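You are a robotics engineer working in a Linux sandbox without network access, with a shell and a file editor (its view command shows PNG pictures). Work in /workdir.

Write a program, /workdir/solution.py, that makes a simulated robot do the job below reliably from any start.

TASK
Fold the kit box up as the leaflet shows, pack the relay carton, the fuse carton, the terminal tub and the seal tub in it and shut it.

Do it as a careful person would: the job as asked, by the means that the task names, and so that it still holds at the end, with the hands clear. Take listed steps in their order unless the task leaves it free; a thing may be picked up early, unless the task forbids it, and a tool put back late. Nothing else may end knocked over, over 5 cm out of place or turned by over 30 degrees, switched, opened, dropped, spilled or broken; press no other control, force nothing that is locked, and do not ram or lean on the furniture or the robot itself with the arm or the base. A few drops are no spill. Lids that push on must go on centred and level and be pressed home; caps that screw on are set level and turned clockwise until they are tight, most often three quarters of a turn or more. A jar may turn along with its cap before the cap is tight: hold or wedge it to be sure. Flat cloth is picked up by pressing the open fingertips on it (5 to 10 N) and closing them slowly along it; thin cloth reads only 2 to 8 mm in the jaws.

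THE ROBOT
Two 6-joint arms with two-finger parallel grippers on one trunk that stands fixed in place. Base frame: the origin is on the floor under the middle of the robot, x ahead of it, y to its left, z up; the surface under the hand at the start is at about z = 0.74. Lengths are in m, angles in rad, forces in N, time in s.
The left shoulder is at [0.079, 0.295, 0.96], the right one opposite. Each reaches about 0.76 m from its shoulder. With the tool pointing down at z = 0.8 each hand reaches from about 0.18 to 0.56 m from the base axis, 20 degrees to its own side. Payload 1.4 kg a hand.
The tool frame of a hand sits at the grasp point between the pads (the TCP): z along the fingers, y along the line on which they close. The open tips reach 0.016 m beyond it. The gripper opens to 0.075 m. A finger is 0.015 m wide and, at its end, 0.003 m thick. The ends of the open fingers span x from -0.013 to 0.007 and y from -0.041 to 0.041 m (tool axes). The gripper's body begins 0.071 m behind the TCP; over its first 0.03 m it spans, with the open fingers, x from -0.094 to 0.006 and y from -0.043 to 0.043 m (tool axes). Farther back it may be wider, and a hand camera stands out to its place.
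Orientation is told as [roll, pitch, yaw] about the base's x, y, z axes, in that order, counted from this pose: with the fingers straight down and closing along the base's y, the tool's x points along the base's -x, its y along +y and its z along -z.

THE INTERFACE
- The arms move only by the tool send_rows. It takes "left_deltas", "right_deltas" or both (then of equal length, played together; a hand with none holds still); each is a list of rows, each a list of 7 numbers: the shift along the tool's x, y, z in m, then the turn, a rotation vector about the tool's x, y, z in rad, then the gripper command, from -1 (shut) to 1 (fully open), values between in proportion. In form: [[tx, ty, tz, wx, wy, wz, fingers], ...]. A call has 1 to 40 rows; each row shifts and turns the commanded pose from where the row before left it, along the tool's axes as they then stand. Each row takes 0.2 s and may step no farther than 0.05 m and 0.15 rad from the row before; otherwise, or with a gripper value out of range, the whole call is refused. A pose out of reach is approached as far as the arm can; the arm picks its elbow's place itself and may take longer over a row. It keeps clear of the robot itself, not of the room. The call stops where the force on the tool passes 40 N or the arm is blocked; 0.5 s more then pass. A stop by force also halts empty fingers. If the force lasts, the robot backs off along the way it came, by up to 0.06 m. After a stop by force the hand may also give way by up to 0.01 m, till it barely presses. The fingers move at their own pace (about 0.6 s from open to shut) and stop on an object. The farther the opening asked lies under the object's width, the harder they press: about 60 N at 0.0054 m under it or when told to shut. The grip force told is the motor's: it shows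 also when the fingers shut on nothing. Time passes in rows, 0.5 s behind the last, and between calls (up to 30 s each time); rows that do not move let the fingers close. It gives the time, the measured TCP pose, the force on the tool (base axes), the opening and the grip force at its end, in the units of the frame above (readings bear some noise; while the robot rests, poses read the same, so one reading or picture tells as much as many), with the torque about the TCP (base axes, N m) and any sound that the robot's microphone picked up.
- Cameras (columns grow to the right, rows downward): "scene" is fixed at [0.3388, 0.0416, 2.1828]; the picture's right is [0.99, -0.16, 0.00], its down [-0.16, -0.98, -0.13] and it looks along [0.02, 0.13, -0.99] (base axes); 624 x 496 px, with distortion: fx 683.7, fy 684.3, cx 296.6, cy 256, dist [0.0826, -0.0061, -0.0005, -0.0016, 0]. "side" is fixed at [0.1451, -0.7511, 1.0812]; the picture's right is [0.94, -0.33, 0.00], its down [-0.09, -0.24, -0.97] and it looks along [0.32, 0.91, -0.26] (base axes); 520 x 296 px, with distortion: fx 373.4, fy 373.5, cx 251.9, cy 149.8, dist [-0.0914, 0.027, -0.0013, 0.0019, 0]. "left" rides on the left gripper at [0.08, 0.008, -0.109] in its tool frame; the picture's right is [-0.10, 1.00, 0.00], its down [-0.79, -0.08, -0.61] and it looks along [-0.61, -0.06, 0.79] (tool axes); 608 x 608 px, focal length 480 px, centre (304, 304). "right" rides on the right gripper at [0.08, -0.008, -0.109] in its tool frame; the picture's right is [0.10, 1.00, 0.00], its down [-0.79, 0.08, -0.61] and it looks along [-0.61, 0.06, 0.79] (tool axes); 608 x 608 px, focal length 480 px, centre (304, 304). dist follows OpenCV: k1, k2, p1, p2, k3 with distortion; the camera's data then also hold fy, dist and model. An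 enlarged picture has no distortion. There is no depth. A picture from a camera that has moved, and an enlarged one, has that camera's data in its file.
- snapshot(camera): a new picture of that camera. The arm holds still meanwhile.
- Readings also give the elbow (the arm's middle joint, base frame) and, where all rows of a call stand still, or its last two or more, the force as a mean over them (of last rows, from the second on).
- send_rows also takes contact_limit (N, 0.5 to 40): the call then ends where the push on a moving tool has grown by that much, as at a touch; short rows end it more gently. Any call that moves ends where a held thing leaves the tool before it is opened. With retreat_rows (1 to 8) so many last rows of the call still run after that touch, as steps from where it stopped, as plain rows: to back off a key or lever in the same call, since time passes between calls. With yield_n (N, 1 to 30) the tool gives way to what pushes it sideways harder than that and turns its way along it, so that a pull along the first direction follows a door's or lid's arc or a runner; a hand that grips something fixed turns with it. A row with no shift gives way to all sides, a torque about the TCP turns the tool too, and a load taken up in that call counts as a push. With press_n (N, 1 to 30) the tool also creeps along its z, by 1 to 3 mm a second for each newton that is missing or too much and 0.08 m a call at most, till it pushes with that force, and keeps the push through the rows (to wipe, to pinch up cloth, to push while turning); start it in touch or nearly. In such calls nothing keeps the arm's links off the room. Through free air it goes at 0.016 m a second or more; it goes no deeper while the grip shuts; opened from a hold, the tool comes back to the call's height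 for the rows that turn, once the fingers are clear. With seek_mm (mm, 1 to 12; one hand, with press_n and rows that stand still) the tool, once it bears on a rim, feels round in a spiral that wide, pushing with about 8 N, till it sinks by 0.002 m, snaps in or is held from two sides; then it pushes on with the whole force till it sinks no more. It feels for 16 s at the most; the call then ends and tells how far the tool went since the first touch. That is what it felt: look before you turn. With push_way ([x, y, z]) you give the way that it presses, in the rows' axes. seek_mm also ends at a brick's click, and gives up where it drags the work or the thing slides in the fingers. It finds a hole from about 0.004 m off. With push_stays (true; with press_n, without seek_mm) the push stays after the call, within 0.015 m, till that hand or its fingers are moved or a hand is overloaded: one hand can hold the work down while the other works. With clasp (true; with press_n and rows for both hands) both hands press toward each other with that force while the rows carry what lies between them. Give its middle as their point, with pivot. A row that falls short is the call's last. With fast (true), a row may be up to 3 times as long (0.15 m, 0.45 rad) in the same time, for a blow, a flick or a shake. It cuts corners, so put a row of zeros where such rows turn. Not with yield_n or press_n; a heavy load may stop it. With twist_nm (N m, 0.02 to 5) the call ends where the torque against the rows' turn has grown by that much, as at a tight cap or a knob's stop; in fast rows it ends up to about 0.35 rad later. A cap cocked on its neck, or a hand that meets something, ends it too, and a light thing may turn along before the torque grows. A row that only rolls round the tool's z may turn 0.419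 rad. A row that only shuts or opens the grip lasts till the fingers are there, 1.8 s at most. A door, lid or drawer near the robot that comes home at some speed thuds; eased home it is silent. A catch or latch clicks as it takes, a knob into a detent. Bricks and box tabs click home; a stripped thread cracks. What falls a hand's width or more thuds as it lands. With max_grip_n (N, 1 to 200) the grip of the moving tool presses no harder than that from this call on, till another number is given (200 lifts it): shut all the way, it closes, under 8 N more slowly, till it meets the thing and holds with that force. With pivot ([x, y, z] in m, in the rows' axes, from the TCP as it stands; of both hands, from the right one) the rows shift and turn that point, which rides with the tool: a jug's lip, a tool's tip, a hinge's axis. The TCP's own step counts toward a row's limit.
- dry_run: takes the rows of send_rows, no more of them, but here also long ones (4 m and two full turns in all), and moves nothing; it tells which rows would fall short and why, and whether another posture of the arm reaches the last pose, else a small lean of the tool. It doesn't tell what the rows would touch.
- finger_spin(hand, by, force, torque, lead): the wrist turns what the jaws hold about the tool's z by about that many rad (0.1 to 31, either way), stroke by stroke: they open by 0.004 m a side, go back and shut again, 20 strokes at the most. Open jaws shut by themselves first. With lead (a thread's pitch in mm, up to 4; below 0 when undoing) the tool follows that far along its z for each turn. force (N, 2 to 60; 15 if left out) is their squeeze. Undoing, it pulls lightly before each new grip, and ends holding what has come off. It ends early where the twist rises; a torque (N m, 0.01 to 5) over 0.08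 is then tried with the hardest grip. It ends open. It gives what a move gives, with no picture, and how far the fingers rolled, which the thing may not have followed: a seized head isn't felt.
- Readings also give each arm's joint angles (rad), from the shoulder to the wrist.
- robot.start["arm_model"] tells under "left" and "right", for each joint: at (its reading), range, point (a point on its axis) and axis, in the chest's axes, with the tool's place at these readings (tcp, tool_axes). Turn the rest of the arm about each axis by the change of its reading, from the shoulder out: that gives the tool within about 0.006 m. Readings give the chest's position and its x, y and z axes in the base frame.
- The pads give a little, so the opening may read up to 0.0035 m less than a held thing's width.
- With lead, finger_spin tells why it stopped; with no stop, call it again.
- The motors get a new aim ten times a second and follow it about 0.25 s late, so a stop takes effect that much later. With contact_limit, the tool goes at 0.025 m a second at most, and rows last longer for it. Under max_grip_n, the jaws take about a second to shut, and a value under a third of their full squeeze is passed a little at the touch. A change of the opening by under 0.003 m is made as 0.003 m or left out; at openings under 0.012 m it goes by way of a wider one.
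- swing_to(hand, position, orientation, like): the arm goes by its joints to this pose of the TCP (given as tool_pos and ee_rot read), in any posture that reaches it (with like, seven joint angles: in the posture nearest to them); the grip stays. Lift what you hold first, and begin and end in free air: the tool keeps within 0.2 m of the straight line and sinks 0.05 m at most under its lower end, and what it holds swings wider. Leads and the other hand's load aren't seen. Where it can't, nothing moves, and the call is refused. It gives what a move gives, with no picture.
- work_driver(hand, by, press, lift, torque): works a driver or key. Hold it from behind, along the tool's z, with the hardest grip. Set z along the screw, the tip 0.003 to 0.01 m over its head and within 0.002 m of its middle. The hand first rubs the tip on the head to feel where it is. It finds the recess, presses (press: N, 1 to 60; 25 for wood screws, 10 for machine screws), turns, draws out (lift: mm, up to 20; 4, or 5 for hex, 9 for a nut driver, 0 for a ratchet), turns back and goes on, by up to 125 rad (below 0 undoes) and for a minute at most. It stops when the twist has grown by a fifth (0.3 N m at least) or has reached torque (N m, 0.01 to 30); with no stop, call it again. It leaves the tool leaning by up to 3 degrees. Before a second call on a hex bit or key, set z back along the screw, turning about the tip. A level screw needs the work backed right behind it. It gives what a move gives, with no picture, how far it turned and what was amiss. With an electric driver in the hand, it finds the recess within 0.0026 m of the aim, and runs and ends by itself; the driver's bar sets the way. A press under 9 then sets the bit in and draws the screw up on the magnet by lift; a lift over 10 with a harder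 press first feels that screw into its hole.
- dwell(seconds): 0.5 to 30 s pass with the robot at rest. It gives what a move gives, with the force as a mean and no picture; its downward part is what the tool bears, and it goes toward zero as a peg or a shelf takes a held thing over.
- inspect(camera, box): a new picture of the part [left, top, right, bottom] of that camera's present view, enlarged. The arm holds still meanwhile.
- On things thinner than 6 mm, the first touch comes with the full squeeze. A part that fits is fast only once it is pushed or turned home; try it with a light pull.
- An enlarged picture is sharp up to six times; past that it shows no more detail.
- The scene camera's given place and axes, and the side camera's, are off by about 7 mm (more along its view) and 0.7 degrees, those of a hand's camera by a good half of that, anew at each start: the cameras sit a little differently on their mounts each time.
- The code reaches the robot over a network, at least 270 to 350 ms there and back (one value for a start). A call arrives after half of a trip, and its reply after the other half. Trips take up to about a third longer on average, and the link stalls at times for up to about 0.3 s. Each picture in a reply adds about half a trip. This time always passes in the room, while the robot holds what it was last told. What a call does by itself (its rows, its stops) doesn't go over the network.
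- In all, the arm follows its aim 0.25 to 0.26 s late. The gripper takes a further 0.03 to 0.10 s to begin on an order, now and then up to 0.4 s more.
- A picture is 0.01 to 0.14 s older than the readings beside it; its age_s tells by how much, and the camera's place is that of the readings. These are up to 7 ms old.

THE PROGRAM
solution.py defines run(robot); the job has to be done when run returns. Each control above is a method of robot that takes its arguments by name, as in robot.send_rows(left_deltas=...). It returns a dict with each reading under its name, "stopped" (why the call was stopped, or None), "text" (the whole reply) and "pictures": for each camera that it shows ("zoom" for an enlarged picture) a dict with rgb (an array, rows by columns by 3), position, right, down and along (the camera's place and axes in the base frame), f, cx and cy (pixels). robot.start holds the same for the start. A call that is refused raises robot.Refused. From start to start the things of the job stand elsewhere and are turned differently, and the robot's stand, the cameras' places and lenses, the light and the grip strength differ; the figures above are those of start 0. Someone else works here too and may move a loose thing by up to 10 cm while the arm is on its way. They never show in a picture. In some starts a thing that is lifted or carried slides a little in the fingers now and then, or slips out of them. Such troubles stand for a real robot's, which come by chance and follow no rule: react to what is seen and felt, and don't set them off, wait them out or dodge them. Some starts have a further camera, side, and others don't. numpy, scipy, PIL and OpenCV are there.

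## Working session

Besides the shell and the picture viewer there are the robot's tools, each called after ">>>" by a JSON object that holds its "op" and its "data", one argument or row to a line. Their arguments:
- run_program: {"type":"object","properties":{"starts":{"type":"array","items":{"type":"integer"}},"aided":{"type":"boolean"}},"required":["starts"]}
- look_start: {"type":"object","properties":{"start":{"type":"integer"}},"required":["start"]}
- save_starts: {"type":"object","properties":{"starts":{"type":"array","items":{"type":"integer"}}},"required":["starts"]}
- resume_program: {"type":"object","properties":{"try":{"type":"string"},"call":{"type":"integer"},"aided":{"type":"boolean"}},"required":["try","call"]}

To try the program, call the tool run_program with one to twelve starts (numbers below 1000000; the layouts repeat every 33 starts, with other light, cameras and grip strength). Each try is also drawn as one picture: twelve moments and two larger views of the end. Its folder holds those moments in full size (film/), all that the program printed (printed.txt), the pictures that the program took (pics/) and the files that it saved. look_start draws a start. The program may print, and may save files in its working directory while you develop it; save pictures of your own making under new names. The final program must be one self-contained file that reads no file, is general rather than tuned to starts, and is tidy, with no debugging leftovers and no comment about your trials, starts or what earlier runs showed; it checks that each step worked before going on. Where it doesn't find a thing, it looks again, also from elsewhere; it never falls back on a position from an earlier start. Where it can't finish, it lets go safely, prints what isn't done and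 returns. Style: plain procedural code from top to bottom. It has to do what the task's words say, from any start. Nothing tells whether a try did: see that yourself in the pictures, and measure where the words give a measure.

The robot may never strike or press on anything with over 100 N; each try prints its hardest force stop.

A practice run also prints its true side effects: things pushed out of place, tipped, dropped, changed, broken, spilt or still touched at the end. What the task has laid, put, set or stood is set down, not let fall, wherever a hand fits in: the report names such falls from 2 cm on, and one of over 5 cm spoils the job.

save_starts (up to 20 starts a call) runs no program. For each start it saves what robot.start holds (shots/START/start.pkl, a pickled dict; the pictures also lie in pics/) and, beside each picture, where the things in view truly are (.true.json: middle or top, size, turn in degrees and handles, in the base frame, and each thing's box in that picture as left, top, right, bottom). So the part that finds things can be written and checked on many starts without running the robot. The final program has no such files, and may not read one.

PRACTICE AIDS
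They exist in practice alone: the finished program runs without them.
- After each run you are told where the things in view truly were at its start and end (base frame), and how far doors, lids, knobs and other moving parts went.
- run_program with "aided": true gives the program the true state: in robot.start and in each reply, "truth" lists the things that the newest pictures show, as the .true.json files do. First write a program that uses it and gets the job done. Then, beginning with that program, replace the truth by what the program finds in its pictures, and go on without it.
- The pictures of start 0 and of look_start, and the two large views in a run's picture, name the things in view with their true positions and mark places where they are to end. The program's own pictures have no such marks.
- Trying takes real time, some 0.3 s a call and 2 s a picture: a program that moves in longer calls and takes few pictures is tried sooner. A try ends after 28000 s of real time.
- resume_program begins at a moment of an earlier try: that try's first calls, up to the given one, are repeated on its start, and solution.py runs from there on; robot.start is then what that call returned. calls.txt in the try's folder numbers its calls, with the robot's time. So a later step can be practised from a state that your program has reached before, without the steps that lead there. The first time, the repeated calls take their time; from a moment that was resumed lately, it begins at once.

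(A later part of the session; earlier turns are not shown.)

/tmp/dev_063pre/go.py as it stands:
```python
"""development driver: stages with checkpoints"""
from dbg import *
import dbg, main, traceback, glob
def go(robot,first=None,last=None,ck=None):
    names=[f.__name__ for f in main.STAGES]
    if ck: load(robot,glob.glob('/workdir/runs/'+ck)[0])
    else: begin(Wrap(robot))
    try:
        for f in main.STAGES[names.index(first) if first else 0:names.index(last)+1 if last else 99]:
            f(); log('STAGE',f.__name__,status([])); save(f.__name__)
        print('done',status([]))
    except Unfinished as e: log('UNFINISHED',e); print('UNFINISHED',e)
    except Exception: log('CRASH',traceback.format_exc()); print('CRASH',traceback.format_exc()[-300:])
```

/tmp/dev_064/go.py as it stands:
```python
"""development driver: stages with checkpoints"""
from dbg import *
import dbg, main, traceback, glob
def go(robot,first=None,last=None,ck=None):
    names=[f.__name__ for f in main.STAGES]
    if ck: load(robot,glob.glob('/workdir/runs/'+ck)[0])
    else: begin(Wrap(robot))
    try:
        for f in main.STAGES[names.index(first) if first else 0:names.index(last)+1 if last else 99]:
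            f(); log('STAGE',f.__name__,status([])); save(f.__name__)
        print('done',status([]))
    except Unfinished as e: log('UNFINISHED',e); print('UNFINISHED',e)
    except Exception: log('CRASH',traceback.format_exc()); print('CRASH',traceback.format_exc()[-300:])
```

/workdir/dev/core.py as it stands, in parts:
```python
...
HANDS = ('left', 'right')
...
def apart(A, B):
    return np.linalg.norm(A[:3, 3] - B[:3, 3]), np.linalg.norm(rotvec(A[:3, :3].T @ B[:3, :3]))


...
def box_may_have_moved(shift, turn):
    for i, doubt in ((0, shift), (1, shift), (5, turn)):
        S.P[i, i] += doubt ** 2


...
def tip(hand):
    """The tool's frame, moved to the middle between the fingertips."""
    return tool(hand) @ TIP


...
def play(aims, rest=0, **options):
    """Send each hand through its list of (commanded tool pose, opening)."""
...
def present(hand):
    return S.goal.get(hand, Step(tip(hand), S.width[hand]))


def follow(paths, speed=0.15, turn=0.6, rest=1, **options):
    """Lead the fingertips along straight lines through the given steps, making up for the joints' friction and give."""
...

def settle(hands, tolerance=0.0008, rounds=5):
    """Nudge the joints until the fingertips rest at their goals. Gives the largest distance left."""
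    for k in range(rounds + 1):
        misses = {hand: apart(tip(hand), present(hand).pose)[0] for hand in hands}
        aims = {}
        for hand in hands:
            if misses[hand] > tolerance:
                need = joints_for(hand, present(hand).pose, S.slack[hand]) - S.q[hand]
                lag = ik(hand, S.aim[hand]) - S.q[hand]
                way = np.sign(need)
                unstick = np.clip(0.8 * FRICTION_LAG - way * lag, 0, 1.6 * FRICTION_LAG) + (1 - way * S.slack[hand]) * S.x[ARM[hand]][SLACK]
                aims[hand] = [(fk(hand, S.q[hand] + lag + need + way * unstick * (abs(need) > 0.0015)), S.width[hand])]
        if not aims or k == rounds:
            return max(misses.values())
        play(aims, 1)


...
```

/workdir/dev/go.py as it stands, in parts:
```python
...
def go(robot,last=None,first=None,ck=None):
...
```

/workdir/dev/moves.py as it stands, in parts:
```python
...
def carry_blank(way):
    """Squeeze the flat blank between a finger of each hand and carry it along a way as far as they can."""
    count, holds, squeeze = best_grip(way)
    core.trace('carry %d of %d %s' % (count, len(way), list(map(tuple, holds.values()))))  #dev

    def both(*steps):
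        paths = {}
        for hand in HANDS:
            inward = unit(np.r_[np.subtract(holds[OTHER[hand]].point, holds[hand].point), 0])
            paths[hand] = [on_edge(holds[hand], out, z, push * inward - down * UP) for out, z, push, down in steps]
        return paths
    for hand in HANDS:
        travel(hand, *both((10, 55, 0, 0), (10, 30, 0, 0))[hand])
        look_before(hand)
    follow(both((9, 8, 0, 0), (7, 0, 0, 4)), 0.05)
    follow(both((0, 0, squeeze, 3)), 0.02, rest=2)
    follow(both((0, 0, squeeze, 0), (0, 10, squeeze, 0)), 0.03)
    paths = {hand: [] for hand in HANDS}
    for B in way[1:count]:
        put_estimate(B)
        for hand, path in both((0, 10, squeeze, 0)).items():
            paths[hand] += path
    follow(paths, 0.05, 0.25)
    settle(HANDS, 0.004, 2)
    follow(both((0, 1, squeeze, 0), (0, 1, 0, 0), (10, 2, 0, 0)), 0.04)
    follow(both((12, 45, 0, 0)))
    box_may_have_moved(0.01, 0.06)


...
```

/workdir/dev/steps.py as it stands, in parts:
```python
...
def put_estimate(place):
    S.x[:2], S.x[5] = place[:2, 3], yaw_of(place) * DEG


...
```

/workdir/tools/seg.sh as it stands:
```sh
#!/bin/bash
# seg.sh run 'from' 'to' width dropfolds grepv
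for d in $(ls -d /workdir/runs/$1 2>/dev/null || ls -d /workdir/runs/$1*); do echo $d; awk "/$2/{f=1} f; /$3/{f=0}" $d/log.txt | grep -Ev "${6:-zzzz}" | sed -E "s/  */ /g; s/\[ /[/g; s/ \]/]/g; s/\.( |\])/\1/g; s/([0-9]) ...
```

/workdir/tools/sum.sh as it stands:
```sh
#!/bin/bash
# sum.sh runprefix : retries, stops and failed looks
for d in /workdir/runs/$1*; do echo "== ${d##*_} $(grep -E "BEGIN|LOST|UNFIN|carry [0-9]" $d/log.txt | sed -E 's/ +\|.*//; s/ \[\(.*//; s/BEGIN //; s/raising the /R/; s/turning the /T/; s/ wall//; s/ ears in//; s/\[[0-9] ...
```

```bash
cd /workdir; tools/sum.sh 076; tools/sum.sh 071 | grep ==; tools/sum.sh 070 | grep ==; for s in 55 65; do tools/seg.sh 076_start$s 'STAGE look_round' 'STAGE make_ready' 190 'front|top|inner|back|lid|rwing|lwing|flap|rside|lside|rfe|lfe|rbe|lbe' 'ITEM|travel|release|look|pick|put|settle|aside|wait' | grep -v "TEXT" | head -6; done
```

```text
== start52 c5/5 Rright Rleft Tleft Tleft Tright roll Rfront Rlid W shut 
== start53 c13/13 c12/12 c12/12 c11/11 c11/11 c11/11 c11/11 c11/11 c11/11 c11/11 Rright Rleft Tleft Tright roll Rfront Rlid W shut 
[163] STOPPED stopped in row 4 (right hand): the arm was blocked (hand on something outside); the co
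[265] STOPPED stopped in row 4 (right hand): the arm was blocked (hand on something outside); the co
[294] STOPPED stopped in row 4 (right hand): the arm was blocked (hand on something outside); the co
[323] STOPPED stopped in row 4 (right hand): the arm was blocked (hand on something outside); the co
[351] STOPPED stopped in row 4 (right hand): the force on the tool passed its limit at 40 N (the rea
[123] look scene False fit 0.04 n456 r40 c101519 box [437. -25.] -92.0 (388 148 742 y-129 t0) 
[197] look scene False fit 0.04 n496 r40 c89178 box [437. -25.] -92.0 (365 119 742 y-127 t0) 
[245] look scene False fit 0.05 n506 r40 c85060 box [437. -25.] -92.0 (352 106 742 y-126 t0) 
[387] look scene False fit 0.07 n414 r40 c74487 box [437. -25.] -92.0 (327 69 742 y-122 t0) 
== start54 c8/8 Rright Rleft Tleft Tright roll mv Rfront roll Rlid mv W shut 
short:2
== start55 c6/6 c6/6 c6/6 Rright Rleft Tleft Tleft Tright roll mv Rfront Rlid mv W UNFINISHED the fuse carton and the terminal tub and the seal tub could not be packed 
== start56 c5/5 c4/4 Rright Rleft Tleft Tleft Tright roll Rfront Rlid W shut 
== start57 c7/7 Rright Rleft Tleft Tleft Tleft UNFINISHED Tleft did not work 
== start58 c7/7 Rright Rleft Tleft Tright roll Rfront Rlid W shut 
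== start61 c8/8 Rright Rleft Tleft Tright roll mv Rfront Rlid mv W shut 
short:1
== start62 c4/4 c4/4 Rright Rleft Tleft Tright roll Rfront Rlid W shut 
== start64 c4/4 Rright Rleft Tleft Tright roll mv Rfront Rlid W shut 
== start65 c11/11 c8/8 Rright Rleft Tleft Tright roll mv Rfront Rlid mv W shut 
[97] look scene False fit 0.05 n598 r40 c66277 box [393.6 -91.4] -99.3 (473 -174 742 y-83 t0) 
== start93 c9/9 Rright Rleft Tleft Tright roll mv Rfront Rlid mv W shut mv 
== start1 c3/3 Rright Rleft LOST Rleft LOST Rleft LOST UNFINISHED Rleft did not work 
== start35 c5/5 c5/5 Rright Rleft Tleft Tleft Tright roll Rfront Rlid W shut 
== start41 c4/4 Rright Rleft Tleft Tright roll Rfront Rlid W shut 
== start43 c4/4 Rright Rleft Tleft Tright roll Rfront Rlid W shut 
== start45 c6/6 Rright Rleft Tleft Tright roll Rfront Rlid W shut 
== start47 UNFINISHED the blank could not be brought within reach 
== start50 c13/13 c10/10 Rright Rleft Tleft Tright roll Rfront Rlid W shut 
== start51 c7/29 c8/29 c13/22 c11/11 Rright Rleft Tleft Tright roll Rfront Rlid W shut 
== start55 UNFINISHED the fuse carton is out/reach 
== start60 c9/9 Rright Rleft Tleft Tleft Tright roll mv Rfront Rlid LOST Rlid LOST Rlid mv W shut 
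== start63 c4/4 Rright Rleft Tleft Tright roll mv Rfront Rlid mv W shut 
== start7 c15/40 c10/27 c13/13 c13/13 Rright Rleft Tleft Tright roll Rfront Rlid W shut 
== start1 c3/3 {'left': ((-129.3, 45), 180), 'right': ((129.3, 45), 0)} {'left': (np.int64(3), 0), 'right': (np.int64(3), 0)} Rright Rleft LOST Rleft LOST Rleft LOST UNFINISHED Rleft did not work 
== start11 c4/4 {'left': ((-129.3, 45), 180), 'right': ((129.3, 45), 0)} {'left': (np.int64(4), 14), 'right': (np.int64(4), 0)} Rright Rleft Tleft Tright roll mv Rfront Rlid mv W shut 
== start13 c12/24 {'left': ((50, 267.3), 90), 'right': ((-48, -159.2), -90)} {'left': (np.int64(12), 28), 'right': (np.int64(19), 0)} c13/13 {'left': ((-129.3, 45), 180), 'right': ((129.3, 45), 0)} {'left': (np.int64(13), 14), 'right': (np.int64(13), 28)} c12/12 {'left': ((-129.3, 45), 180), 'right': ((129.3, 45), 0)} {'left': (np.int64(12), 14), 'right': (np.int64(12), 28)} c12/12 {'left': ((-129.3, 45), 180), 'right': ((129.3, 45), 0)} {'left': (np.int64(12), 14), 'right': (np.int64(12), 14)} c11/11 {'left': ((-129.3, 45), 180), 'right': ((129.3, 45), 0)} {'left': (np.int64(11), 14), 'right': (np.int64(11), 14)} Rright Rleft Tleft Tright roll Rfront Rlid W shut 
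== start15 c4/4 {'left': ((-129.3, 45), 180), 'right': ((129.3, 45), 0)} {'left': (np.int64(4), 14), 'right': (np.int64(4), 0)} Rright Rleft Tleft Tright roll mv Rfront Rlid mv W shut 
== start16 c4/4 {'left': ((-129.3, 45), 180), 'right': ((129.3, 45), 0)} {'left': (np.int64(4), 14), 'right': (np.int64(4), 0)} c4/4 {'left': ((-129.3, 45), 180), 'right': ((129.3, 45), 0)} {'left': (np.int64(4), 14), 'right': (np.int64(4), 0)} Rright Rleft Tleft Tright roll mv Rfront Rlid mv W shut 
== start3 c4/4 {'left': ((-129.3, 45), 180), 'right': ((129.3, 45), 0)} {'left': (np.int64(4), 0), 'right': (np.int64(4), 0)} Rright Rleft Tleft Tright roll Rfront Rlid W shut 
== start4 c4/4 {'left': ((-129.3, 45), 180), 'right': ((129.3, 45), 0)} {'left': (np.int64(4), 14), 'right': (np.int64(4), 0)} Rright Rleft Tleft Tright roll mv Rfront Rlid mv W shut 
== start5 c9/9 {'left': ((-129.3, -25), 180), 'right': ((129.3, 50), 0)} {'left': (np.int64(9), 14), 'right': (np.int64(9), 0)} c8/8 {'left': ((-129.3, 45), 180), 'right': ((129.3, 45), 0)} {'left': (np.int64(8), 28), 'right': (np.int64(8), 0)} Rright Rleft Tleft Tright roll mv Rfront Rlid mv W shut 
== start7 c2/29 {'left': ((129.3, 50), 0), 'right': ((-129.3, -25), 180)} {'left': (np.int64(2), 28), 'right': (np.int64(10), 0)} UNFINISHED the blank could not be brought within reach 
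== start9 c12/17 {'left': ((0, -156.2), -90), 'right': ((0, 267.3), 90)} {'left': (np.int64(13), 0), 'right': (np.int64(12), 28)} c6/6 {'left': ((-129.3, 45), 180), 'right': ((129.3, 45), 0)} {'left': (np.int64(6), 14), 'right': (np.int64(6), 0)} Rright Rleft Tleft Tright roll mv Rfront Rlid mv W shut 
/workdir/runs/076_start55
[85] carry 6 of 6 [((-129.3, 45), 180, 270, 14), ((129.3, 45), 0, -90, 0)] | (318 -168 741 y-92 t0) t147 real 190
[90] carry_blank L[-124 39 4] e[-5 -5 -0] F[-3 -2 8] w36 R[119 43 4] e[1 -1 0] F[1 2 8] w36 | (318 -168 741 y-92 t0)
[91] carry_blank L[-67 44 19] e[43 0 15] F[-3 -3 2] w36 R[81 40 7] e[-30 -4 3] F[1 -1 3] w36 | (320 -136 742 y-93 t0)
[92] carry_blank L[-55 49 38] e[56 4 23] F[0 0 -2] w36 R[76 40 19] e[-35 -4 6] F[0 1 -2] w36 | (320 -133 742 y-93 t0)
[93] carry_blank L[-59 44 34] e[52 0 19] F[-1 -5 2] w36 R[74 47 22] e[-37 2 9] F[1 -3 1] w36 | (320 -133 742 y-93 t0)
/workdir/runs/076_start65
[83] carry 11 of 11 [((-129.3, 45), 180, 270, 28), ((129.3, 45), 0, -90, 14)] | (481 -219 741 y-82 t0) t137 real 174
[88] carry_blank L[-125 41 3] e[-6 -2 -2] F[-4 -3 6] w36 R[118 41 5] e[-0 -2 0] F[2 2 8] w36 | (481 -219 741 y-82 t0)
[89] carry_blank L[-66 32 16] e[44 -12 10] F[-8 -6 2] w36 R[79 39 6] e[-32 -5 1] F[3 4 3] w36 | (477 -187 742 y-82 t0)
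[90] carry_blank L[-52 37 41] e[58 -6 25] F[0 1 -2] w36 R[59 33 14] e[-51 -11 -0] F[0 -1 -2] w36 | (474 -173 742 y-83 t0)
[91] carry_blank L[-64 43 32] e[47 -0 16] F[2 4 -1] w36 R[67 46 27] e[-44 2 12] F[0 3 -1] w36 | (474 -173 742 y-83 t0)
```

```bash
cd /workdir; python - <<'EOF'
s=open('dev/moves.py').read()
old=s[s.index("    follow(both((9, 8, 0, 0), (7, 0, 0, 4)), 0.05)"):s.index("    box_may_have_moved(0.01, 0.06)")]
new='''    follow(both((5, 12, 0, 0), (4, 6, 0, 0)), 0.05)
    settle(HANDS, 0.0015, 2)
    follow(both((4, 0, 0, 0), (4, 0, 0, 5)), 0.03)
    follow(both((4, 0, squeeze / 2, 5), (3, 0, squeeze, 5), (2, 0, squeeze, 2)), 0.02, rest=2)
    if all(apart(tip(hand), present(hand).pose)[0] < 0.025 for hand in HANDS):
        paths = both((0, 0, squeeze, 0), (0, 10, squeeze, 0))
        for B in way[1:count]:
            put_estimate(B)
            for hand, path in both((0, 10, squeeze, 0)).items():
                paths[hand] += path
        follow(paths, 0.05, 0.25)
    if settle(HANDS, 0.004, 0) < 0.025:
        settle(HANDS, 0.004, 2)
        follow(both((0, 1, squeeze, 0), (0, 1, 0, 0), (10, 2, 0, 0)), 0.04)
    follow(both((12, 45, 0, 0)))
'''
s=s.replace(old,new)
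open('dev/moves.py','w').write(s)
EOF
cat > solution.py <<'EOF'
import sys; sys.path.insert(0,'/workdir/dev')
from go import *
def run(robot): go(robot,last='make_ready')
EOF
sed -n '/def carry_blank/,/^def lay_out/p' dev/moves.py
```

```text
def carry_blank(way):
    """Squeeze the flat blank between a finger of each hand and carry it along a way as far as they can."""
    count, holds, squeeze = best_grip(way)
    core.trace('carry %d of %d %s' % (count, len(way), list(map(tuple, holds.values()))))  #dev

    def both(*steps):
        paths = {}
        for hand in HANDS:
            inward = unit(np.r_[np.subtract(holds[OTHER[hand]].point, holds[hand].point), 0])
            paths[hand] = [on_edge(holds[hand], out, z, push * inward - down * UP) for out, z, push, down in steps]
        return paths
    for hand in HANDS:
        travel(hand, *both((10, 55, 0, 0), (10, 30, 0, 0))[hand])
        look_before(hand)
    follow(both((5, 12, 0, 0), (4, 6, 0, 0)), 0.05)
    settle(HANDS, 0.0015, 2)
    follow(both((4, 0, 0, 0), (4, 0, 0, 5)), 0.03)
    follow(both((4, 0, squeeze / 2, 5), (3, 0, squeeze, 5), (2, 0, squeeze, 2)), 0.02, rest=2)
    if all(apart(tip(hand), present(hand).pose)[0] < 0.025 for hand in HANDS):
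        paths = both((0, 0, squeeze, 0), (0, 10, squeeze, 0))
        for B in way[1:count]:
            put_estimate(B)
            for hand, path in both((0, 10, squeeze, 0)).items():
                paths[hand] += path
        follow(paths, 0.05, 0.25)
    if settle(HANDS, 0.004, 0) < 0.025:
        settle(HANDS, 0.004, 2)
        follow(both((0, 1, squeeze, 0), (0, 1, 0, 0), (10, 2, 0, 0)), 0.04)
    follow(both((12, 45, 0, 0)))
    box_may_have_moved(0.01, 0.06)


def lay_out():
```

```bash
cd /workdir; python - <<'EOF'
s=open('dev/moves.py').read()
s=s.replace("if all(apart(tip(hand), present(hand).pose)[0] < 0.025 for hand in HANDS):","if max(map(astray, HANDS)) < 0.025:").replace("if settle(HANDS, 0.004, 0) < 0.025:","if max(map(astray, HANDS)) < 0.025:")
open('dev/moves.py','w').write(s)
s=open('dev/core.py').read()
s=s.replace('''def settle(hands, tolerance=0.0008, rounds=5):
    """Nudge the joints until the fingertips rest at their goals. Gives the largest distance left."""
    for k in range(rounds + 1):
        misses = {hand: apart(tip(hand), present(hand).pose)[0] for hand in hands}
        aims = {}
        for hand in hands:
            if misses[hand] > tolerance:
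''','''def astray(hand):
    """How far the fingertips are from their goal."""
    return apart(tip(hand), present(hand).pose)[0]


def settle(hands, tolerance, rounds):
    """Nudge the joints until the fingertips rest at their goals."""
    for _ in range(rounds):
        aims = {}
        for hand in hands:
            if astray(hand) > tolerance:
''').replace('''        if not aims or k == rounds:
            return max(misses.values())
        play(aims, 1)''','''        if aims:
            play(aims, 1)''')
open('dev/core.py','w').write(s)
EOF
grep -n "settle(" dev/{core,steps,items,moves,main}.py | grep -v "def settle" | cut -c1-110
```

```text
dev/steps.py:209:    settle(['left'], 0.003, 2)
dev/steps.py:295:            settle([other], 0.0015, 2)
dev/steps.py:400:    settle([hand], 0.0015, 3)
dev/steps.py:405:        settle([hand], 0.004, 2)
dev/steps.py:522:    settle(['right'], 0.003, 2)
dev/items.py:179:    settle([hand], 0.002, 2)
dev/moves.py:182:    settle(HANDS, 0.0015, 2)
dev/moves.py:193:        settle(HANDS, 0.004, 2)
```

>>> {"op": "run_program", "data": {
  "starts": [53,55,65,13,7,51,5,50],
  "aided": true
}}

```text
start 53: the program ran to its end; ended at 335 s after 180 calls; force stops 0; side effects: none; picture: runs/084_start53/film.png
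truly, at the start (base frame, m): kit box middle [0.426, 0.176, 0.741], turned -131.0 degrees; relay carton middle [0.456, 0.409, 0.755], turned 14.0 degrees; kit box inside top [0.427, 0.175, 0.743], turned -131.0 degrees; fuse carton middle [0.321, 0.402, 0.75], turned -65.0 degrees; terminal tub middle [0.479, -0.131, 0.753], turned 123.0 degrees; seal tub middle [0.584, -0.093, 0.751], turned -56.0 degrees; kit box inner wall middle [0.321, 0.266, 0.741], turned to 0.0 degrees (shut 90.0, open 0.0); kit box left front ear middle [0.428, 0.317, 0.741], turned to -0.0 degrees (shut 90.0, open 0.0); kit box wall top middle [0.34, 0.25, 0.741], turned to -0.0 degrees (shut 90.0, open 0.0); kit box front wall middle [0.359, 0.234, 0.741], turned to -0.0 degrees (shut 90.0, open 0.0); kit box left side middle [0.496, 0.258, 0.741], turned to 0.0 degrees (shut 90.0, open 0.0); kit box right front ear middle [0.287, 0.153, 0.741], turned to -0.0 degrees (shut 90.0, open 0.0); kit box right side middle [0.355, 0.094, 0.741], turned to 0.0 degrees (shut 90.0, open 0.0); kit box left back ear middle [0.562, 0.2, 0.741], turned to 0.0 degrees (shut 90.0, open 0.0); kit box back wall middle [0.492, 0.118, 0.741], turned to -0.0 degrees (shut 90.0, open 0.0); kit box right back ear middle [0.421, 0.037, 0.741], turned to 0.0 degrees (shut 90.0, open 0.0)
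truly, at the end (base frame, m): kit box middle [0.437, -0.034, 0.742], turned -92.0 degrees; relay carton middle [0.446, 0.478, 0.755], turned 26.0 degrees; kit box inside top [0.438, -0.035, 0.743], turned -92.0 degrees; fuse carton middle [0.321, 0.402, 0.75], turned -65.0 degrees; terminal tub middle [0.401, -0.287, 0.753], turned -170.0 degrees; seal tub middle [0.4, -0.375, 0.751], turned -93.0 degrees; kit box left side middle [0.441, 0.074, 0.742], turned to 0.1 degrees (shut 90.0, open 0.0); kit box right side middle [0.432, -0.143, 0.742], turned to -0.1 degrees (shut 90.0, open 0.0); kit box left back ear middle [0.529, 0.07, 0.742], turned to 0.0 degrees (shut 90.0, open 0.0); kit box right back ear middle [0.52, -0.146, 0.742], turned to 0.0 degrees (shut 90.0, open 0.0); kit box left front ear middle [0.351, 0.077, 0.742], turned to 0.3 degrees (shut 90.0, open 0.0); kit box right front ear middle [0.342, -0.138, 0.742], turned to 0.0 degrees (shut 90.0, open 0.0); kit box left lid wing middle [0.615, 0.056, 0.742], turned to 0.0 degrees (shut 90.0, open 0.0); kit box right lid wing middle [0.606, -0.14, 0.742], turned to -0.0 degrees (shut 90.0, open 0.0); kit box back wall middle [0.525, -0.038, 0.742], turned to -0.1 degrees (shut 90.0, open 0.0); kit box front wall middle [0.348, -0.031, 0.742], turned to 0.1 degrees (shut 90.0, open 0.0)
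truly, parts that move: kit box inner wall turns from 90 (shut) to 0 (open) degrees: 0 at the start, 0 to 0 on the way, -0 at the end; kit box left front ear turns from 90 (shut) to 0 (open) degrees: -0 at the start, -0 to 0.3 on the way, 0.3 at the end; kit box wall top turns from 90 (shut) to 0 (open) degrees: -0 at the start, -0 to -0 on the way, 0 at the end; kit box front wall turns from 90 (shut) to 0 (open) degrees: -0 at the start, -0 to 0.1 on the way, 0.1 at the end; kit box left side turns from 90 (shut) to 0 (open) degrees: 0 at the start, 0 to 0.2 on the way, 0.1 at the end; kit box right front ear turns from 90 (shut) to 0 (open) degrees: -0 at the start, -0 to -0 on the way, 0 at the end; kit box right side turns from 90 (shut) to 0 (open) degrees: 0 at the start, -0.1 to 0 on the way, -0.1 at the end; kit box left back ear turns from 90 (shut) to 0 (open) degrees: 0 at the start, 0 to 0 on the way, 0 at the end
done  |  (437 -34 742 y-92 t0)

start 55: the program ran to its end; ended at 243 s after 135 calls; force stops 0; side effects: none; picture: runs/084_start55/film.png
truly, at the start (base frame, m): kit box middle [0.318, -0.168, 0.741], turned -92.0 degrees; relay carton middle [0.382, 0.103, 0.755], turned -36.0 degrees; kit box inside top [0.32, -0.168, 0.743], turned -92.0 degrees; fuse carton middle [0.232, 0.05, 0.75], turned -104.0 degrees; terminal tub middle [0.25, -0.416, 0.753], turned 47.0 degrees; seal tub middle [0.489, -0.402, 0.751], turned -142.0 degrees; kit box left front ear middle [0.231, -0.058, 0.741], turned to -0.0 degrees (shut 90.0, open 0.0); kit box left side middle [0.321, -0.06, 0.741], turned to 0.0 degrees (shut 90.0, open 0.0); kit box right front ear middle [0.225, -0.273, 0.741], turned to -0.0 degrees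 (shut 90.0, open 0.0); kit box front wall middle [0.23, -0.166, 0.741], turned to -0.0 degrees (shut 90.0, open 0.0); kit box right side middle [0.315, -0.276, 0.741], turned to 0.0 degrees (shut 90.0, open 0.0); kit box wall top middle [0.205, -0.165, 0.741], turned to -0.0 degrees (shut 90.0, open 0.0); kit box left back ear middle [0.409, -0.062, 0.741], turned to 0.0 degrees (shut 90.0, open 0.0); kit box inner wall middle [0.181, -0.164, 0.741], turned to 0.0 degrees (shut 90.0, open 0.0); kit box back wall middle [0.407, -0.17, 0.741], turned to -0.0 degrees (shut 90.0, open 0.0); kit box right back ear middle [0.403, -0.278, 0.741], turned to 0.0 degrees (shut 90.0, open 0.0)
truly, at the end (base frame, m): kit box middle [0.38, -0.134, 0.742], turned -103.0 degrees; relay carton middle [0.397, 0.201, 0.755], turned -17.0 degrees; kit box inside top [0.381, -0.134, 0.743], turned -103.0 degrees; fuse carton middle [0.388, -0.41, 0.75], turned 161.0 degrees; terminal tub middle [0.25, -0.416, 0.753], turned 47.0 degrees; seal tub middle [0.353, -0.481, 0.751], turned -83.0 degrees; kit box right side middle [0.355, -0.239, 0.742], turned to -0.0 degrees (shut 90.0, open 0.0); kit box left side middle [0.405, -0.029, 0.742], turned to -0.0 degrees (shut 90.0, open 0.0); kit box right front ear middle [0.267, -0.218, 0.742], turned to 0.0 degrees (shut 90.0, open 0.0); kit box left back ear middle [0.49, -0.049, 0.742], turned to 0.2 degrees (shut 90.0, open 0.0); kit box right back ear middle [0.44, -0.259, 0.742], turned to 0.2 degrees (shut 90.0, open 0.0); kit box left front ear middle [0.317, -0.008, 0.742], turned to 0.0 degrees (shut 90.0, open 0.0); kit box left lid wing middle [0.572, -0.078, 0.742], turned to 0.0 degrees (shut 90.0, open 0.0); kit box right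 lid wing middle [0.527, -0.269, 0.742], turned to 0.0 degrees (shut 90.0, open 0.0); kit box front wall middle [0.294, -0.114, 0.742], turned to 0.0 degrees (shut 90.0, open 0.0); kit box back wall middle [0.466, -0.154, 0.742], turned to -0.0 degrees (shut 90.0, open 0.0)
truly, parts that move: kit box left front ear turns from 90 (shut) to 0 (open) degrees: -0 at the start, -0 to -0 on the way, 0 at the end; kit box left side turns from 90 (shut) to 0 (open) degrees: 0 at the start, 0 to 0 on the way, -0 at the end; kit box right front ear turns from 90 (shut) to 0 (open) degrees: -0 at the start, -0 to -0 on the way, 0 at the end; kit box front wall turns from 90 (shut) to 0 (open) degrees: -0 at the start, -0 to -0 on the way, 0 at the end; kit box right side turns from 90 (shut) to 0 (open) degrees: 0 at the start, 0 to 0 on the way, -0 at the end; kit box wall top turns from 90 (shut) to 0 (open) degrees: -0 at the start, -0 to -0 on the way, -0 at the end; kit box left back ear turns from 90 (shut) to 0 (open) degrees: 0 at the start, 0 to 0.2 on the way, 0.2 at the end; kit box inner wall turns from 90 (shut) to 0 (open) degrees: 0 at the start, 0 to 0 on the way, -0 at the end
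done  |  (380 -134 742 y-103 t0)

start 65: the program ran to its end; ended at 257 s after 143 calls; force stops 0; side effects: none; picture: runs/084_start65/film.png
truly, at the start (base frame, m): kit box middle [0.481, -0.219, 0.741], turned -82.0 degrees; relay carton middle [0.382, -0.025, 0.755], turned -78.0 degrees; kit box inside top [0.482, -0.219, 0.743], turned -82.0 degrees; fuse carton middle [0.535, 0.153, 0.75], turned 11.0 degrees; terminal tub middle [0.316, -0.363, 0.753], turned 11.0 degrees; seal tub middle [0.316, -0.473, 0.751], turned -12.0 degrees; kit box right front ear middle [0.407, -0.339, 0.741], turned to -0.0 degrees (shut 90.0, open 0.0); kit box inner wall middle [0.344, -0.239, 0.741], turned to 0.0 degrees (shut 90.0, open 0.0); kit box right side middle [0.496, -0.326, 0.741], turned to 0.0 degrees (shut 90.0, open 0.0); kit box wall top middle [0.369, -0.235, 0.741], turned to -0.0 degrees (shut 90.0, open 0.0); kit box front wall middle [0.393, -0.232, 0.741], turned to -0.0 degrees (shut 90.0, open 0.0); kit box right back ear middle [0.583, -0.313, 0.741], turned to 0.0 degrees (shut 90.0, open 0.0); kit box left front ear middle [0.375, -0.125, 0.741], turned to -0.0 degrees (shut 90.0, open 0.0); kit box back wall middle [0.568, -0.206, 0.741], turned to -0.0 degrees (shut 90.0, open 0.0); kit box left side middle [0.465, -0.112, 0.741], turned to 0.0 degrees (shut 90.0, open 0.0); kit box right lid wing middle [0.667, -0.29, 0.741], turned to 0.0 degrees (shut 90.0, open 0.0)
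truly, at the end (base frame, m): kit box middle [0.406, -0.085, 0.742], turned -99.0 degrees; relay carton middle [0.418, 0.245, 0.755], turned -10.0 degrees; kit box inside top [0.408, -0.085, 0.743], turned -99.0 degrees; fuse carton middle [0.417, 0.332, 0.75], turned 4.0 degrees; terminal tub middle [0.395, -0.475, 0.753], turned 106.0 degrees; seal tub middle [0.316, -0.473, 0.751], turned -12.0 degrees; kit box right side middle [0.389, -0.192, 0.742], turned to 0.2 degrees (shut 90.0, open 0.0); kit box left side middle [0.423, 0.022, 0.742], turned to 0.0 degrees (shut 90.0, open 0.0); kit box right front ear middle [0.3, -0.177, 0.742], turned to 0.4 degrees (shut 90.0, open 0.0); kit box right back ear middle [0.475, -0.205, 0.742], turned to -0.0 degrees (shut 90.0, open 0.0); kit box left back ear middle [0.51, 0.008, 0.742], turned to 0.0 degrees (shut 90.0, open 0.0); kit box left front ear middle [0.334, 0.036, 0.742], turned to 1.0 degrees (shut 90.0, open 0.0); kit box left lid wing middle [0.594, -0.016, 0.742], turned to 0.0 degrees (shut 90.0, open 0.0); kit box right lid wing middle [0.562, -0.209, 0.742], turned to 0.2 degrees (shut 90.0, open 0.0); kit box front wall middle [0.319, -0.071, 0.742], turned to 0.0 degrees (shut 90.0, open 0.0); kit box back wall middle [0.493, -0.099, 0.742], turned to -0.1 degrees (shut 90.0, open 0.0)
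truly, parts that move: kit box right front ear turns from 90 (shut) to 0 (open) degrees: -0 at the start, -0 to 0.4 on the way, 0.4 at the end; kit box inner wall turns from 90 (shut) to 0 (open) degrees: 0 at the start, 0 to 0.1 on the way, 0.1 at the end; kit box right side turns from 90 (shut) to 0 (open) degrees: 0 at the start, 0 to 0.2 on the way, 0.2 at the end; kit box wall top turns from 90 (shut) to 0 (open) degrees: -0 at the start, -0 to 0.1 on the way, 0.1 at the end; kit box front wall turns from 90 (shut) to 0 (open) degrees: -0 at the start, -0 to 0.1 on the way, 0 at the end; kit box right back ear turns from 90 (shut) to 0 (open) degrees: 0 at the start, 0 to 0 on the way, -0 at the end; kit box left front ear turns from 90 (shut) to 0 (open) degrees: -0 at the start, -0 to 1 on the way, 1 at the end; kit box back wall turns from 90 (shut) to 0 (open) degrees: -0 at the start, -0.3 to -0 on the way, -0.1 at the end
done  | lfe=1 (406 -85 742 y-99 t0)

start 13: the program ran to its end; ended at 375 s after 200 calls; force stops 0; side effects: none; picture: runs/084_start13/film.png
truly, at the start (base frame, m): kit box middle [0.466, -0.166, 0.741], turned 33.0 degrees; relay carton middle [0.527, 0.093, 0.755], turned 128.0 degrees; kit box inside top [0.465, -0.165, 0.743], turned 33.0 degrees; fuse carton middle [0.441, 0.222, 0.75], turned -175.0 degrees; terminal tub middle [0.442, -0.395, 0.753], turned -168.0 degrees; seal tub middle [0.375, -0.433, 0.751], turned -33.0 degrees; kit box left side middle [0.375, -0.226, 0.741], turned to 0.0 degrees (shut 90.0, open 0.0); kit box left back ear middle [0.327, -0.152, 0.741], turned to 0.0 degrees (shut 90.0, open 0.0); kit box left front ear middle [0.425, -0.301, 0.741], turned to -0.0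 degrees (shut 90.0, open 0.0); kit box left lid wing middle [0.288, -0.075, 0.741], turned to 0.0 degrees (shut 90.0, open 0.0); kit box back wall middle [0.417, -0.092, 0.741], turned to -0.0 degrees (shut 90.0, open 0.0); kit box front wall middle [0.514, -0.24, 0.741], turned to -0.0 degrees (shut 90.0, open 0.0); kit box wall top middle [0.528, -0.261, 0.741], turned to -0.0 degrees (shut 90.0, open 0.0); kit box lid middle [0.371, -0.023, 0.741], turned to -0.0 degrees (shut 90.0, open 0.0); kit box inner wall middle [0.541, -0.281, 0.741], turned to 0.0 degrees (shut 90.0, open 0.0); kit box right side middle [0.556, -0.107, 0.741], turned to 0.0 degrees (shut 90.0, open 0.0)
truly, at the end (base frame, m): kit box middle [0.435, -0.044, 0.742], turned -94.0 degrees; relay carton middle [0.408, 0.372, 0.755], turned -167.0 degrees; kit box inside top [0.436, -0.044, 0.743], turned -94.0 degrees; fuse carton middle [0.428, 0.282, 0.75], turned 179.0 degrees; terminal tub middle [0.332, -0.58, 0.753], turned -126.0 degrees; seal tub middle [0.423, -0.491, 0.751], turned 46.0 degrees; kit box right side middle [0.428, -0.152, 0.742], turned to -0.2 degrees (shut 90.0, open 0.0); kit box left side middle [0.442, 0.064, 0.742], turned to -0.2 degrees (shut 90.0, open 0.0); kit box right back ear middle [0.515, -0.158, 0.742], turned to 1.3 degrees (shut 90.0, open 0.0); kit box left back ear middle [0.529, 0.058, 0.742], turned to 1.3 degrees (shut 90.0, open 0.0); kit box left front ear middle [0.352, 0.069, 0.742], turned to 0.0 degrees (shut 90.0, open 0.0); kit box right front ear middle [0.338, -0.146, 0.742], turned to 0.1 degrees (shut 90.0, open 0.0); kit box right lid wing middle [0.602, -0.153, 0.742], turned to 0.0 degrees (shut 90.0, open 0.0); kit box left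 lid wing middle [0.615, 0.042, 0.742], turned to 0.0 degrees (shut 90.0, open 0.0); kit box front wall middle [0.347, -0.038, 0.742], turned to 0.0 degrees (shut 90.0, open 0.0); kit box back wall middle [0.523, -0.05, 0.742], turned to -0.2 degrees (shut 90.0, open 0.0)
truly, parts that move: kit box left side turns from 90 (shut) to 0 (open) degrees: 0 at the start, -0.2 to 0 on the way, -0.2 at the end; kit box left back ear turns from 90 (shut) to 0 (open) degrees: 0 at the start, 0 to 1.4 on the way, 1.3 at the end; kit box left front ear turns from 90 (shut) to 0 (open) degrees: -0 at the start, -0 to -0 on the way, 0 at the end; kit box left lid wing turns from 90 (shut) to 0 (open) degrees: 0 at the start, 0 to 0 on the way, 0 at the end; kit box back wall turns from 90 (shut) to 0 (open) degrees: -0 at the start, -0.3 to 2 on the way, -0.2 at the end; kit box front wall turns from 90 (shut) to 0 (open) degrees: -0 at the start, -0 to 1.4 on the way, 0 at the end; kit box wall top turns from 90 (shut) to 0 (open) degrees: -0 at the start, -0 to -0 on the way, 0 at the end; kit box lid turns from 90 (shut) to 0 (open) degrees: -0 at the start, -0 to 2.5 on the way, 0.2 at the end
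done  | rbe=1 lbe=1 (435 -44 742 y-94 t0)

start 7: the program ran to its end; ended at 403 s after 211 calls; force stops 0; side effects: none; picture: runs/084_start7/film.png
truly, at the start (base frame, m): kit box middle [0.51, 0.034, 0.741], turned 63.0 degrees; relay carton middle [0.406, 0.397, 0.755], turned 57.0 degrees; kit box inside top [0.509, 0.035, 0.743], turned 63.0 degrees; fuse carton middle [0.512, 0.31, 0.75], turned -100.0 degrees; terminal tub middle [0.542, -0.211, 0.753], turned -151.0 degrees; seal tub middle [0.362, -0.172, 0.751], turned 71.0 degrees; kit box lid flap middle [0.287, 0.147, 0.741], turned to 0.0 degrees (shut 90.0, open 0.0); kit box left lid wing middle [0.311, 0.026, 0.741], turned to 0.0 degrees (shut 90.0, open 0.0); kit box lid middle [0.357, 0.112, 0.741], turned to -0.0 degrees (shut 90.0, open 0.0); kit box left back ear middle [0.383, -0.022, 0.741], turned to 0.0 degrees (shut 90.0, open 0.0); kit box right lid wing middle [0.399, 0.2, 0.741], turned to 0.0 degrees (shut 90.0, open 0.0); kit box left side middle [0.461, -0.062, 0.741], turned to 0.0 degrees (shut 90.0, open 0.0); kit box back wall middle [0.431, 0.074, 0.741], turned to -0.0 degrees (shut 90.0, open 0.0); kit box right back ear middle [0.481, 0.17, 0.741], turned to 0.0 degrees (shut 90.0, open 0.0); kit box left front ear middle [0.542, -0.103, 0.741], turned to -0.0 degrees (shut 90.0, open 0.0); kit box right side middle [0.559, 0.131, 0.741], turned to 0.0 degrees (shut 90.0, open 0.0)
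truly, at the end (base frame, m): kit box middle [0.444, -0.027, 0.742], turned -92.0 degrees; relay carton middle [0.381, 0.466, 0.755], turned 29.0 degrees; kit box inside top [0.446, -0.027, 0.743], turned -92.0 degrees; fuse carton middle [0.326, 0.519, 0.75], turned -138.0 degrees; terminal tub middle [0.361, -0.482, 0.753], turned -96.0 degrees; seal tub middle [0.393, -0.408, 0.751], turned 113.0 degrees; kit box left side middle [0.448, 0.081, 0.742], turned to -0.1 degrees (shut 90.0, open 0.0); kit box right side middle [0.44, -0.135, 0.742], turned to -0.1 degrees (shut 90.0, open 0.0); kit box left back ear middle [0.535, 0.078, 0.742], turned to 1.4 degrees (shut 90.0, open 0.0); kit box right back ear middle [0.528, -0.138, 0.742], turned to 1.4 degrees (shut 90.0, open 0.0); kit box left front ear middle [0.357, 0.084, 0.742], turned to 0.0 degrees (shut 90.0, open 0.0); kit box right front ear middle [0.35, -0.132, 0.742], turned to 0.4 degrees (shut 90.0, open 0.0); kit box left lid wing middle [0.621, 0.065, 0.742], turned to 0.0 degrees (shut 90.0, open 0.0); kit box right lid wing middle [0.614, -0.131, 0.742], turned to 0.1 degrees (shut 90.0, open 0.0); kit box back wall middle [0.532, -0.03, 0.742], turned to -0.1 degrees (shut 90.0, open 0.0); kit box front wall middle [0.356, -0.024, 0.742], turned to 0.2 degrees (shut 90.0, open 0.0)
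truly, parts that move: kit box lid flap turns from 90 (shut) to 0 (open) degrees: 0 at the start, 0 to 0 on the way, -0 at the end; kit box left lid wing turns from 90 (shut) to 0 (open) degrees: 0 at the start, 0 to 0 on the way, 0 at the end; kit box lid turns from 90 (shut) to 0 (open) degrees: -0 at the start, -0 to 2.5 on the way, 0.1 at the end; kit box left back ear turns from 90 (shut) to 0 (open) degrees: 0 at the start, 0 to 1.4 on the way, 1.4 at the end; kit box right lid wing turns from 90 (shut) to 0 (open) degrees: 0 at the start, 0 to 0.1 on the way, 0.1 at the end; kit box left side turns from 90 (shut) to 0 (open) degrees: 0 at the start, -0.1 to 0.2 on the way, -0.1 at the end; kit box back wall turns from 90 (shut) to 0 (open) degrees: -0 at the start, -0.3 to -0 on the way, -0.1 at the end; kit box right back ear turns from 90 (shut) to 0 (open) degrees: 0 at the start, 0 to 1.4 on the way, 1.4 at the end
done  | rbe=1 lbe=1 (444 -27 742 y-92 t0)

start 51: the program ran to its end; ended at 352 s after 186 calls; force stops 0; side effects: none; picture: runs/084_start51/film.png
truly, at the start (base frame, m): kit box middle [0.511, -0.034, 0.741], turned 72.0 degrees; relay carton middle [0.543, 0.194, 0.755], turned 133.0 degrees; kit box inside top [0.51, -0.033, 0.743], turned 72.0 degrees; fuse carton middle [0.495, 0.266, 0.75], turned -152.0 degrees; terminal tub middle [0.584, -0.355, 0.753], turned -117.0 degrees; seal tub middle [0.489, -0.255, 0.751], turned -57.0 degrees; kit box right lid wing middle [0.376, 0.113, 0.741], turned to 0.0 degrees (shut 90.0, open 0.0); kit box left back ear middle [0.395, -0.109, 0.741], turned to 0.0 degrees (shut 90.0, open 0.0); kit box right back ear middle [0.461, 0.096, 0.741], turned to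 0.0 degrees (shut 90.0, open 0.0); kit box left lid wing middle [0.316, -0.073, 0.741], turned to 0.0 degrees (shut 90.0, open 0.0); kit box lid middle [0.348, 0.019, 0.741], turned to -0.0 degrees (shut 90.0, open 0.0); kit box left side middle [0.478, -0.137, 0.741], turned to 0.0 degrees (shut 90.0, open 0.0); kit box lid flap middle [0.274, 0.043, 0.741], turned to -0.0 degrees (shut 90.0, open 0.0); kit box back wall middle [0.427, -0.007, 0.741], turned to -0.0 degrees (shut 90.0, open 0.0); kit box right side middle [0.545, 0.069, 0.741], turned to 0.0 degrees (shut 90.0, open 0.0); kit box left front ear middle [0.564, -0.164, 0.741], turned to -0.0 degrees (shut 90.0, open 0.0)
truly, at the end (base frame, m): kit box middle [0.438, -0.034, 0.742], turned -92.0 degrees; relay carton middle [0.373, 0.445, 0.755], turned -154.0 degrees; kit box inside top [0.44, -0.034, 0.743], turned -92.0 degrees; fuse carton middle [0.407, 0.373, 0.75], turned -166.0 degrees; terminal tub middle [0.373, -0.464, 0.753], turned -119.0 degrees; seal tub middle [0.41, -0.394, 0.751], turned 20.0 degrees; kit box right side middle [0.434, -0.142, 0.742], turned to -0.1 degrees (shut 90.0, open 0.0); kit box left side middle [0.443, 0.074, 0.742], turned to -0.1 degrees (shut 90.0, open 0.0); kit box right back ear middle [0.521, -0.146, 0.742], turned to 1.3 degrees (shut 90.0, open 0.0); kit box left back ear middle [0.53, 0.07, 0.742], turned to 1.4 degrees (shut 90.0, open 0.0); kit box right front ear middle [0.344, -0.139, 0.742], turned to 0.1 degrees (shut 90.0, open 0.0); kit box left front ear middle [0.352, 0.077, 0.742], turned to 0.4 degrees (shut 90.0, open 0.0); kit box right lid wing middle [0.608, -0.139, 0.742], turned to 0.0 degrees (shut 90.0, open 0.0); kit box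 left lid wing middle [0.616, 0.056, 0.742], turned to 0.0 degrees (shut 90.0, open 0.0); kit box back wall middle [0.526, -0.038, 0.742], turned to -0.1 degrees (shut 90.0, open 0.0); kit box front wall middle [0.35, -0.031, 0.742], turned to -0.0 degrees (shut 90.0, open 0.0)
truly, parts that move: kit box right lid wing turns from 90 (shut) to 0 (open) degrees: 0 at the start, 0 to 0 on the way, 0 at the end; kit box left back ear turns from 90 (shut) to 0 (open) degrees: 0 at the start, 0 to 1.4 on the way, 1.4 at the end; kit box right back ear turns from 90 (shut) to 0 (open) degrees: 0 at the start, 0 to 1.4 on the way, 1.3 at the end; kit box left lid wing turns from 90 (shut) to 0 (open) degrees: 0 at the start, 0 to 0 on the way, 0 at the end; kit box lid turns from 90 (shut) to 0 (open) degrees: -0 at the start, -0 to 2.7 on the way, 0.1 at the end; kit box left side turns from 90 (shut) to 0 (open) degrees: 0 at the start, -0.1 to 0 on the way, -0.1 at the end; kit box lid flap turns from 90 (shut) to 0 (open) degrees: -0 at the start, -0 to -0 on the way, -0 at the end; kit box back wall turns from 90 (shut) to 0 (open) degrees: -0 at the start, -0.4 to 2 on the way, -0.1 at the end
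done  | rbe=1 lbe=1 (438 -34 742 y-92 t0)

start 5: the program ran to its end; ended at 231 s after 126 calls; force stops 0; side effects: none; picture: runs/084_start5/film.png
truly, at the start (base frame, m): kit box middle [0.506, -0.106, 0.741], turned -107.0 degrees; relay carton middle [0.564, 0.178, 0.755], turned -108.0 degrees; kit box inside top [0.507, -0.106, 0.743], turned -107.0 degrees; fuse carton middle [0.348, 0.057, 0.75], turned 69.0 degrees; terminal tub middle [0.306, -0.27, 0.753], turned 163.0 degrees; seal tub middle [0.373, -0.349, 0.751], turned -80.0 degrees; kit box inner wall middle [0.374, -0.066, 0.741], turned to 0.0 degrees (shut 90.0, open 0.0); kit box wall top middle [0.397, -0.073, 0.741], turned to -0.0 degrees (shut 90.0, open 0.0); kit box left front ear middle [0.451, 0.024, 0.741], turned to -0.0 degrees (shut 90.0, open 0.0); kit box front wall middle [0.421, -0.08, 0.741], turned to -0.0 degrees (shut 90.0, open 0.0); kit box right front ear middle [0.388, -0.183, 0.741], turned to -0.0 degrees (shut 90.0, open 0.0); kit box right side middle [0.474, -0.209, 0.741], turned to 0.0 degrees (shut 90.0, open 0.0); kit box left side middle [0.537, -0.002, 0.741], turned to 0.0 degrees (shut 90.0, open 0.0); kit box right back ear middle [0.558, -0.235, 0.741], turned to 0.0 degrees (shut 90.0, open 0.0); kit box left back ear middle [0.621, -0.028, 0.741], turned to 0.0 degrees (shut 90.0, open 0.0); kit box back wall middle [0.59, -0.131, 0.741], turned to -0.0 degrees (shut 90.0, open 0.0)
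truly, at the end (base frame, m): kit box middle [0.396, -0.084, 0.742], turned -99.0 degrees; relay carton middle [0.403, 0.333, 0.755], turned 5.0 degrees; kit box inside top [0.398, -0.084, 0.743], turned -99.0 degrees; fuse carton middle [0.405, 0.243, 0.75], turned 170.0 degrees; terminal tub middle [0.367, -0.436, 0.753], turned -132.0 degrees; seal tub middle [0.373, -0.349, 0.751], turned -80.0 degrees; kit box left side middle [0.413, 0.023, 0.742], turned to -0.0 degrees (shut 90.0, open 0.0); kit box right side middle [0.38, -0.191, 0.742], turned to -0.0 degrees (shut 90.0, open 0.0); kit box left back ear middle [0.5, 0.009, 0.742], turned to 0.0 degrees (shut 90.0, open 0.0); kit box right back ear middle [0.466, -0.204, 0.742], turned to 0.1 degrees (shut 90.0, open 0.0); kit box right front ear middle [0.29, -0.177, 0.742], turned to 0.0 degrees (shut 90.0, open 0.0); kit box left front ear middle [0.324, 0.037, 0.742], turned to 0.0 degrees (shut 90.0, open 0.0); kit box left lid wing middle [0.583, -0.014, 0.742], turned to 0.0 degrees (shut 90.0, open 0.0); kit box right lid wing middle [0.553, -0.208, 0.742], turned to 0.0 degrees (shut 90.0, open 0.0); kit box front wall middle [0.309, -0.07, 0.742], turned to 0.0 degrees (shut 90.0, open 0.0); kit box back wall middle [0.484, -0.098, 0.742], turned to -0.0 degrees (shut 90.0, open 0.0)
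truly, parts that move: kit box inner wall turns from 90 (shut) to 0 (open) degrees: 0 at the start, 0 to 0 on the way, -0 at the end; kit box wall top turns from 90 (shut) to 0 (open) degrees: -0 at the start, -0 to -0 on the way, -0 at the end; kit box left front ear turns from 90 (shut) to 0 (open) degrees: -0 at the start, -0 to -0 on the way, 0 at the end; kit box front wall turns from 90 (shut) to 0 (open) degrees: -0 at the start, -0 to -0 on the way, 0 at the end; kit box right front ear turns from 90 (shut) to 0 (open) degrees: -0 at the start, -0 to -0 on the way, 0 at the end; kit box right side turns from 90 (shut) to 0 (open) degrees: 0 at the start, 0 to 0 on the way, -0 at the end; kit box left side turns from 90 (shut) to 0 (open) degrees: 0 at the start, 0 to 0 on the way, -0 at the end; kit box right back ear turns from 90 (shut) to 0 (open) degrees: 0 at the start, 0 to 0.1 on the way, 0.1 at the end
done  |  (396 -84 742 y-99 t0)

start 50: the program ran to its end; ended at 252 s after 143 calls; force stops 0; side effects: none; picture: runs/084_start50/film.png
truly, at the start (base frame, m): kit box middle [0.509, -0.171, 0.741], turned -92.0 degrees; relay carton middle [0.469, 0.067, 0.755], turned 62.0 degrees; kit box inside top [0.51, -0.171, 0.743], turned -92.0 degrees; fuse carton middle [0.34, 0.031, 0.75], turned 94.0 degrees; terminal tub middle [0.418, -0.348, 0.753], turned 27.0 degrees; seal tub middle [0.516, -0.498, 0.751], turned -157.0 degrees; kit box left front ear middle [0.422, -0.06, 0.741], turned to -0.0 degrees (shut 90.0, open 0.0); kit box inner wall middle [0.371, -0.167, 0.741], turned to 0.0 degrees (shut 90.0, open 0.0); kit box wall top middle [0.396, -0.168, 0.741], turned to -0.0 degrees (shut 90.0, open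 0.0); kit box front wall middle [0.421, -0.168, 0.741], turned to -0.0 degrees (shut 90.0, open 0.0); kit box left side middle [0.512, -0.063, 0.741], turned to 0.0 degrees (shut 90.0, open 0.0); kit box right front ear middle [0.415, -0.276, 0.741], turned to -0.0 degrees (shut 90.0, open 0.0); kit box left back ear middle [0.599, -0.066, 0.741], turned to 0.0 degrees (shut 90.0, open 0.0); kit box right side middle [0.506, -0.279, 0.741], turned to 0.0 degrees (shut 90.0, open 0.0); kit box back wall middle [0.597, -0.174, 0.741], turned to -0.0 degrees (shut 90.0, open 0.0)
truly, at the end (base frame, m): kit box middle [0.436, -0.021, 0.742], turned -91.0 degrees; relay carton middle [0.399, 0.332, 0.755], turned -174.0 degrees; kit box inside top [0.438, -0.021, 0.743], turned -91.0 degrees; fuse carton middle [0.398, 0.243, 0.75], turned 171.0 degrees; terminal tub middle [0.389, -0.421, 0.753], turned 98.0 degrees; seal tub middle [0.516, -0.498, 0.751], turned -157.0 degrees; kit box right side middle [0.434, -0.13, 0.742], turned to -0.0 degrees (shut 90.0, open 0.0); kit box left side middle [0.439, 0.087, 0.742], turned to -0.0 degrees (shut 90.0, open 0.0); kit box right front ear middle [0.344, -0.127, 0.742], turned to 0.0 degrees (shut 90.0, open 0.0); kit box right back ear middle [0.522, -0.131, 0.742], turned to 0.0 degrees (shut 90.0, open 0.0); kit box left back ear middle [0.526, 0.085, 0.742], turned to 0.1 degrees (shut 90.0, open 0.0); kit box left front ear middle [0.348, 0.088, 0.742], turned to 0.0 degrees (shut 90.0, open 0.0); kit box right lid wing middle [0.608, -0.123, 0.742], turned to 0.0 degrees (shut 90.0, open 0.0); kit box left lid wing middle [0.612, 0.073, 0.742], turned to 0.0 degrees (shut 90.0, open 0.0); kit box front wall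 middle [0.348, -0.02, 0.742], turned to 0.0 degrees (shut 90.0, open 0.0); kit box back wall middle [0.525, -0.023, 0.742], turned to -0.1 degrees (shut 90.0, open 0.0)
truly, parts that move: kit box left front ear turns from 90 (shut) to 0 (open) degrees: -0 at the start, -0 to -0 on the way, 0 at the end; kit box inner wall turns from 90 (shut) to 0 (open) degrees: 0 at the start, 0 to 0 on the way, 0 at the end; kit box wall top turns from 90 (shut) to 0 (open) degrees: -0 at the start, -0 to -0 on the way, 0 at the end; kit box front wall turns from 90 (shut) to 0 (open) degrees: -0 at the start, -0 to -0 on the way, 0 at the end; kit box left side turns from 90 (shut) to 0 (open) degrees: 0 at the start, 0 to 0 on the way, -0 at the end; kit box right front ear turns from 90 (shut) to 0 (open) degrees: -0 at the start, -0 to -0 on the way, 0 at the end; kit box left back ear turns from 90 (shut) to 0 (open) degrees: 0 at the start, 0 to 0.1 on the way, 0.1 at the end; kit box right side turns from 90 (shut) to 0 (open) degrees: 0 at the start, 0 to 0 on the way, -0 at the end
done  |  (436 -21 742 y-91 t0)
```

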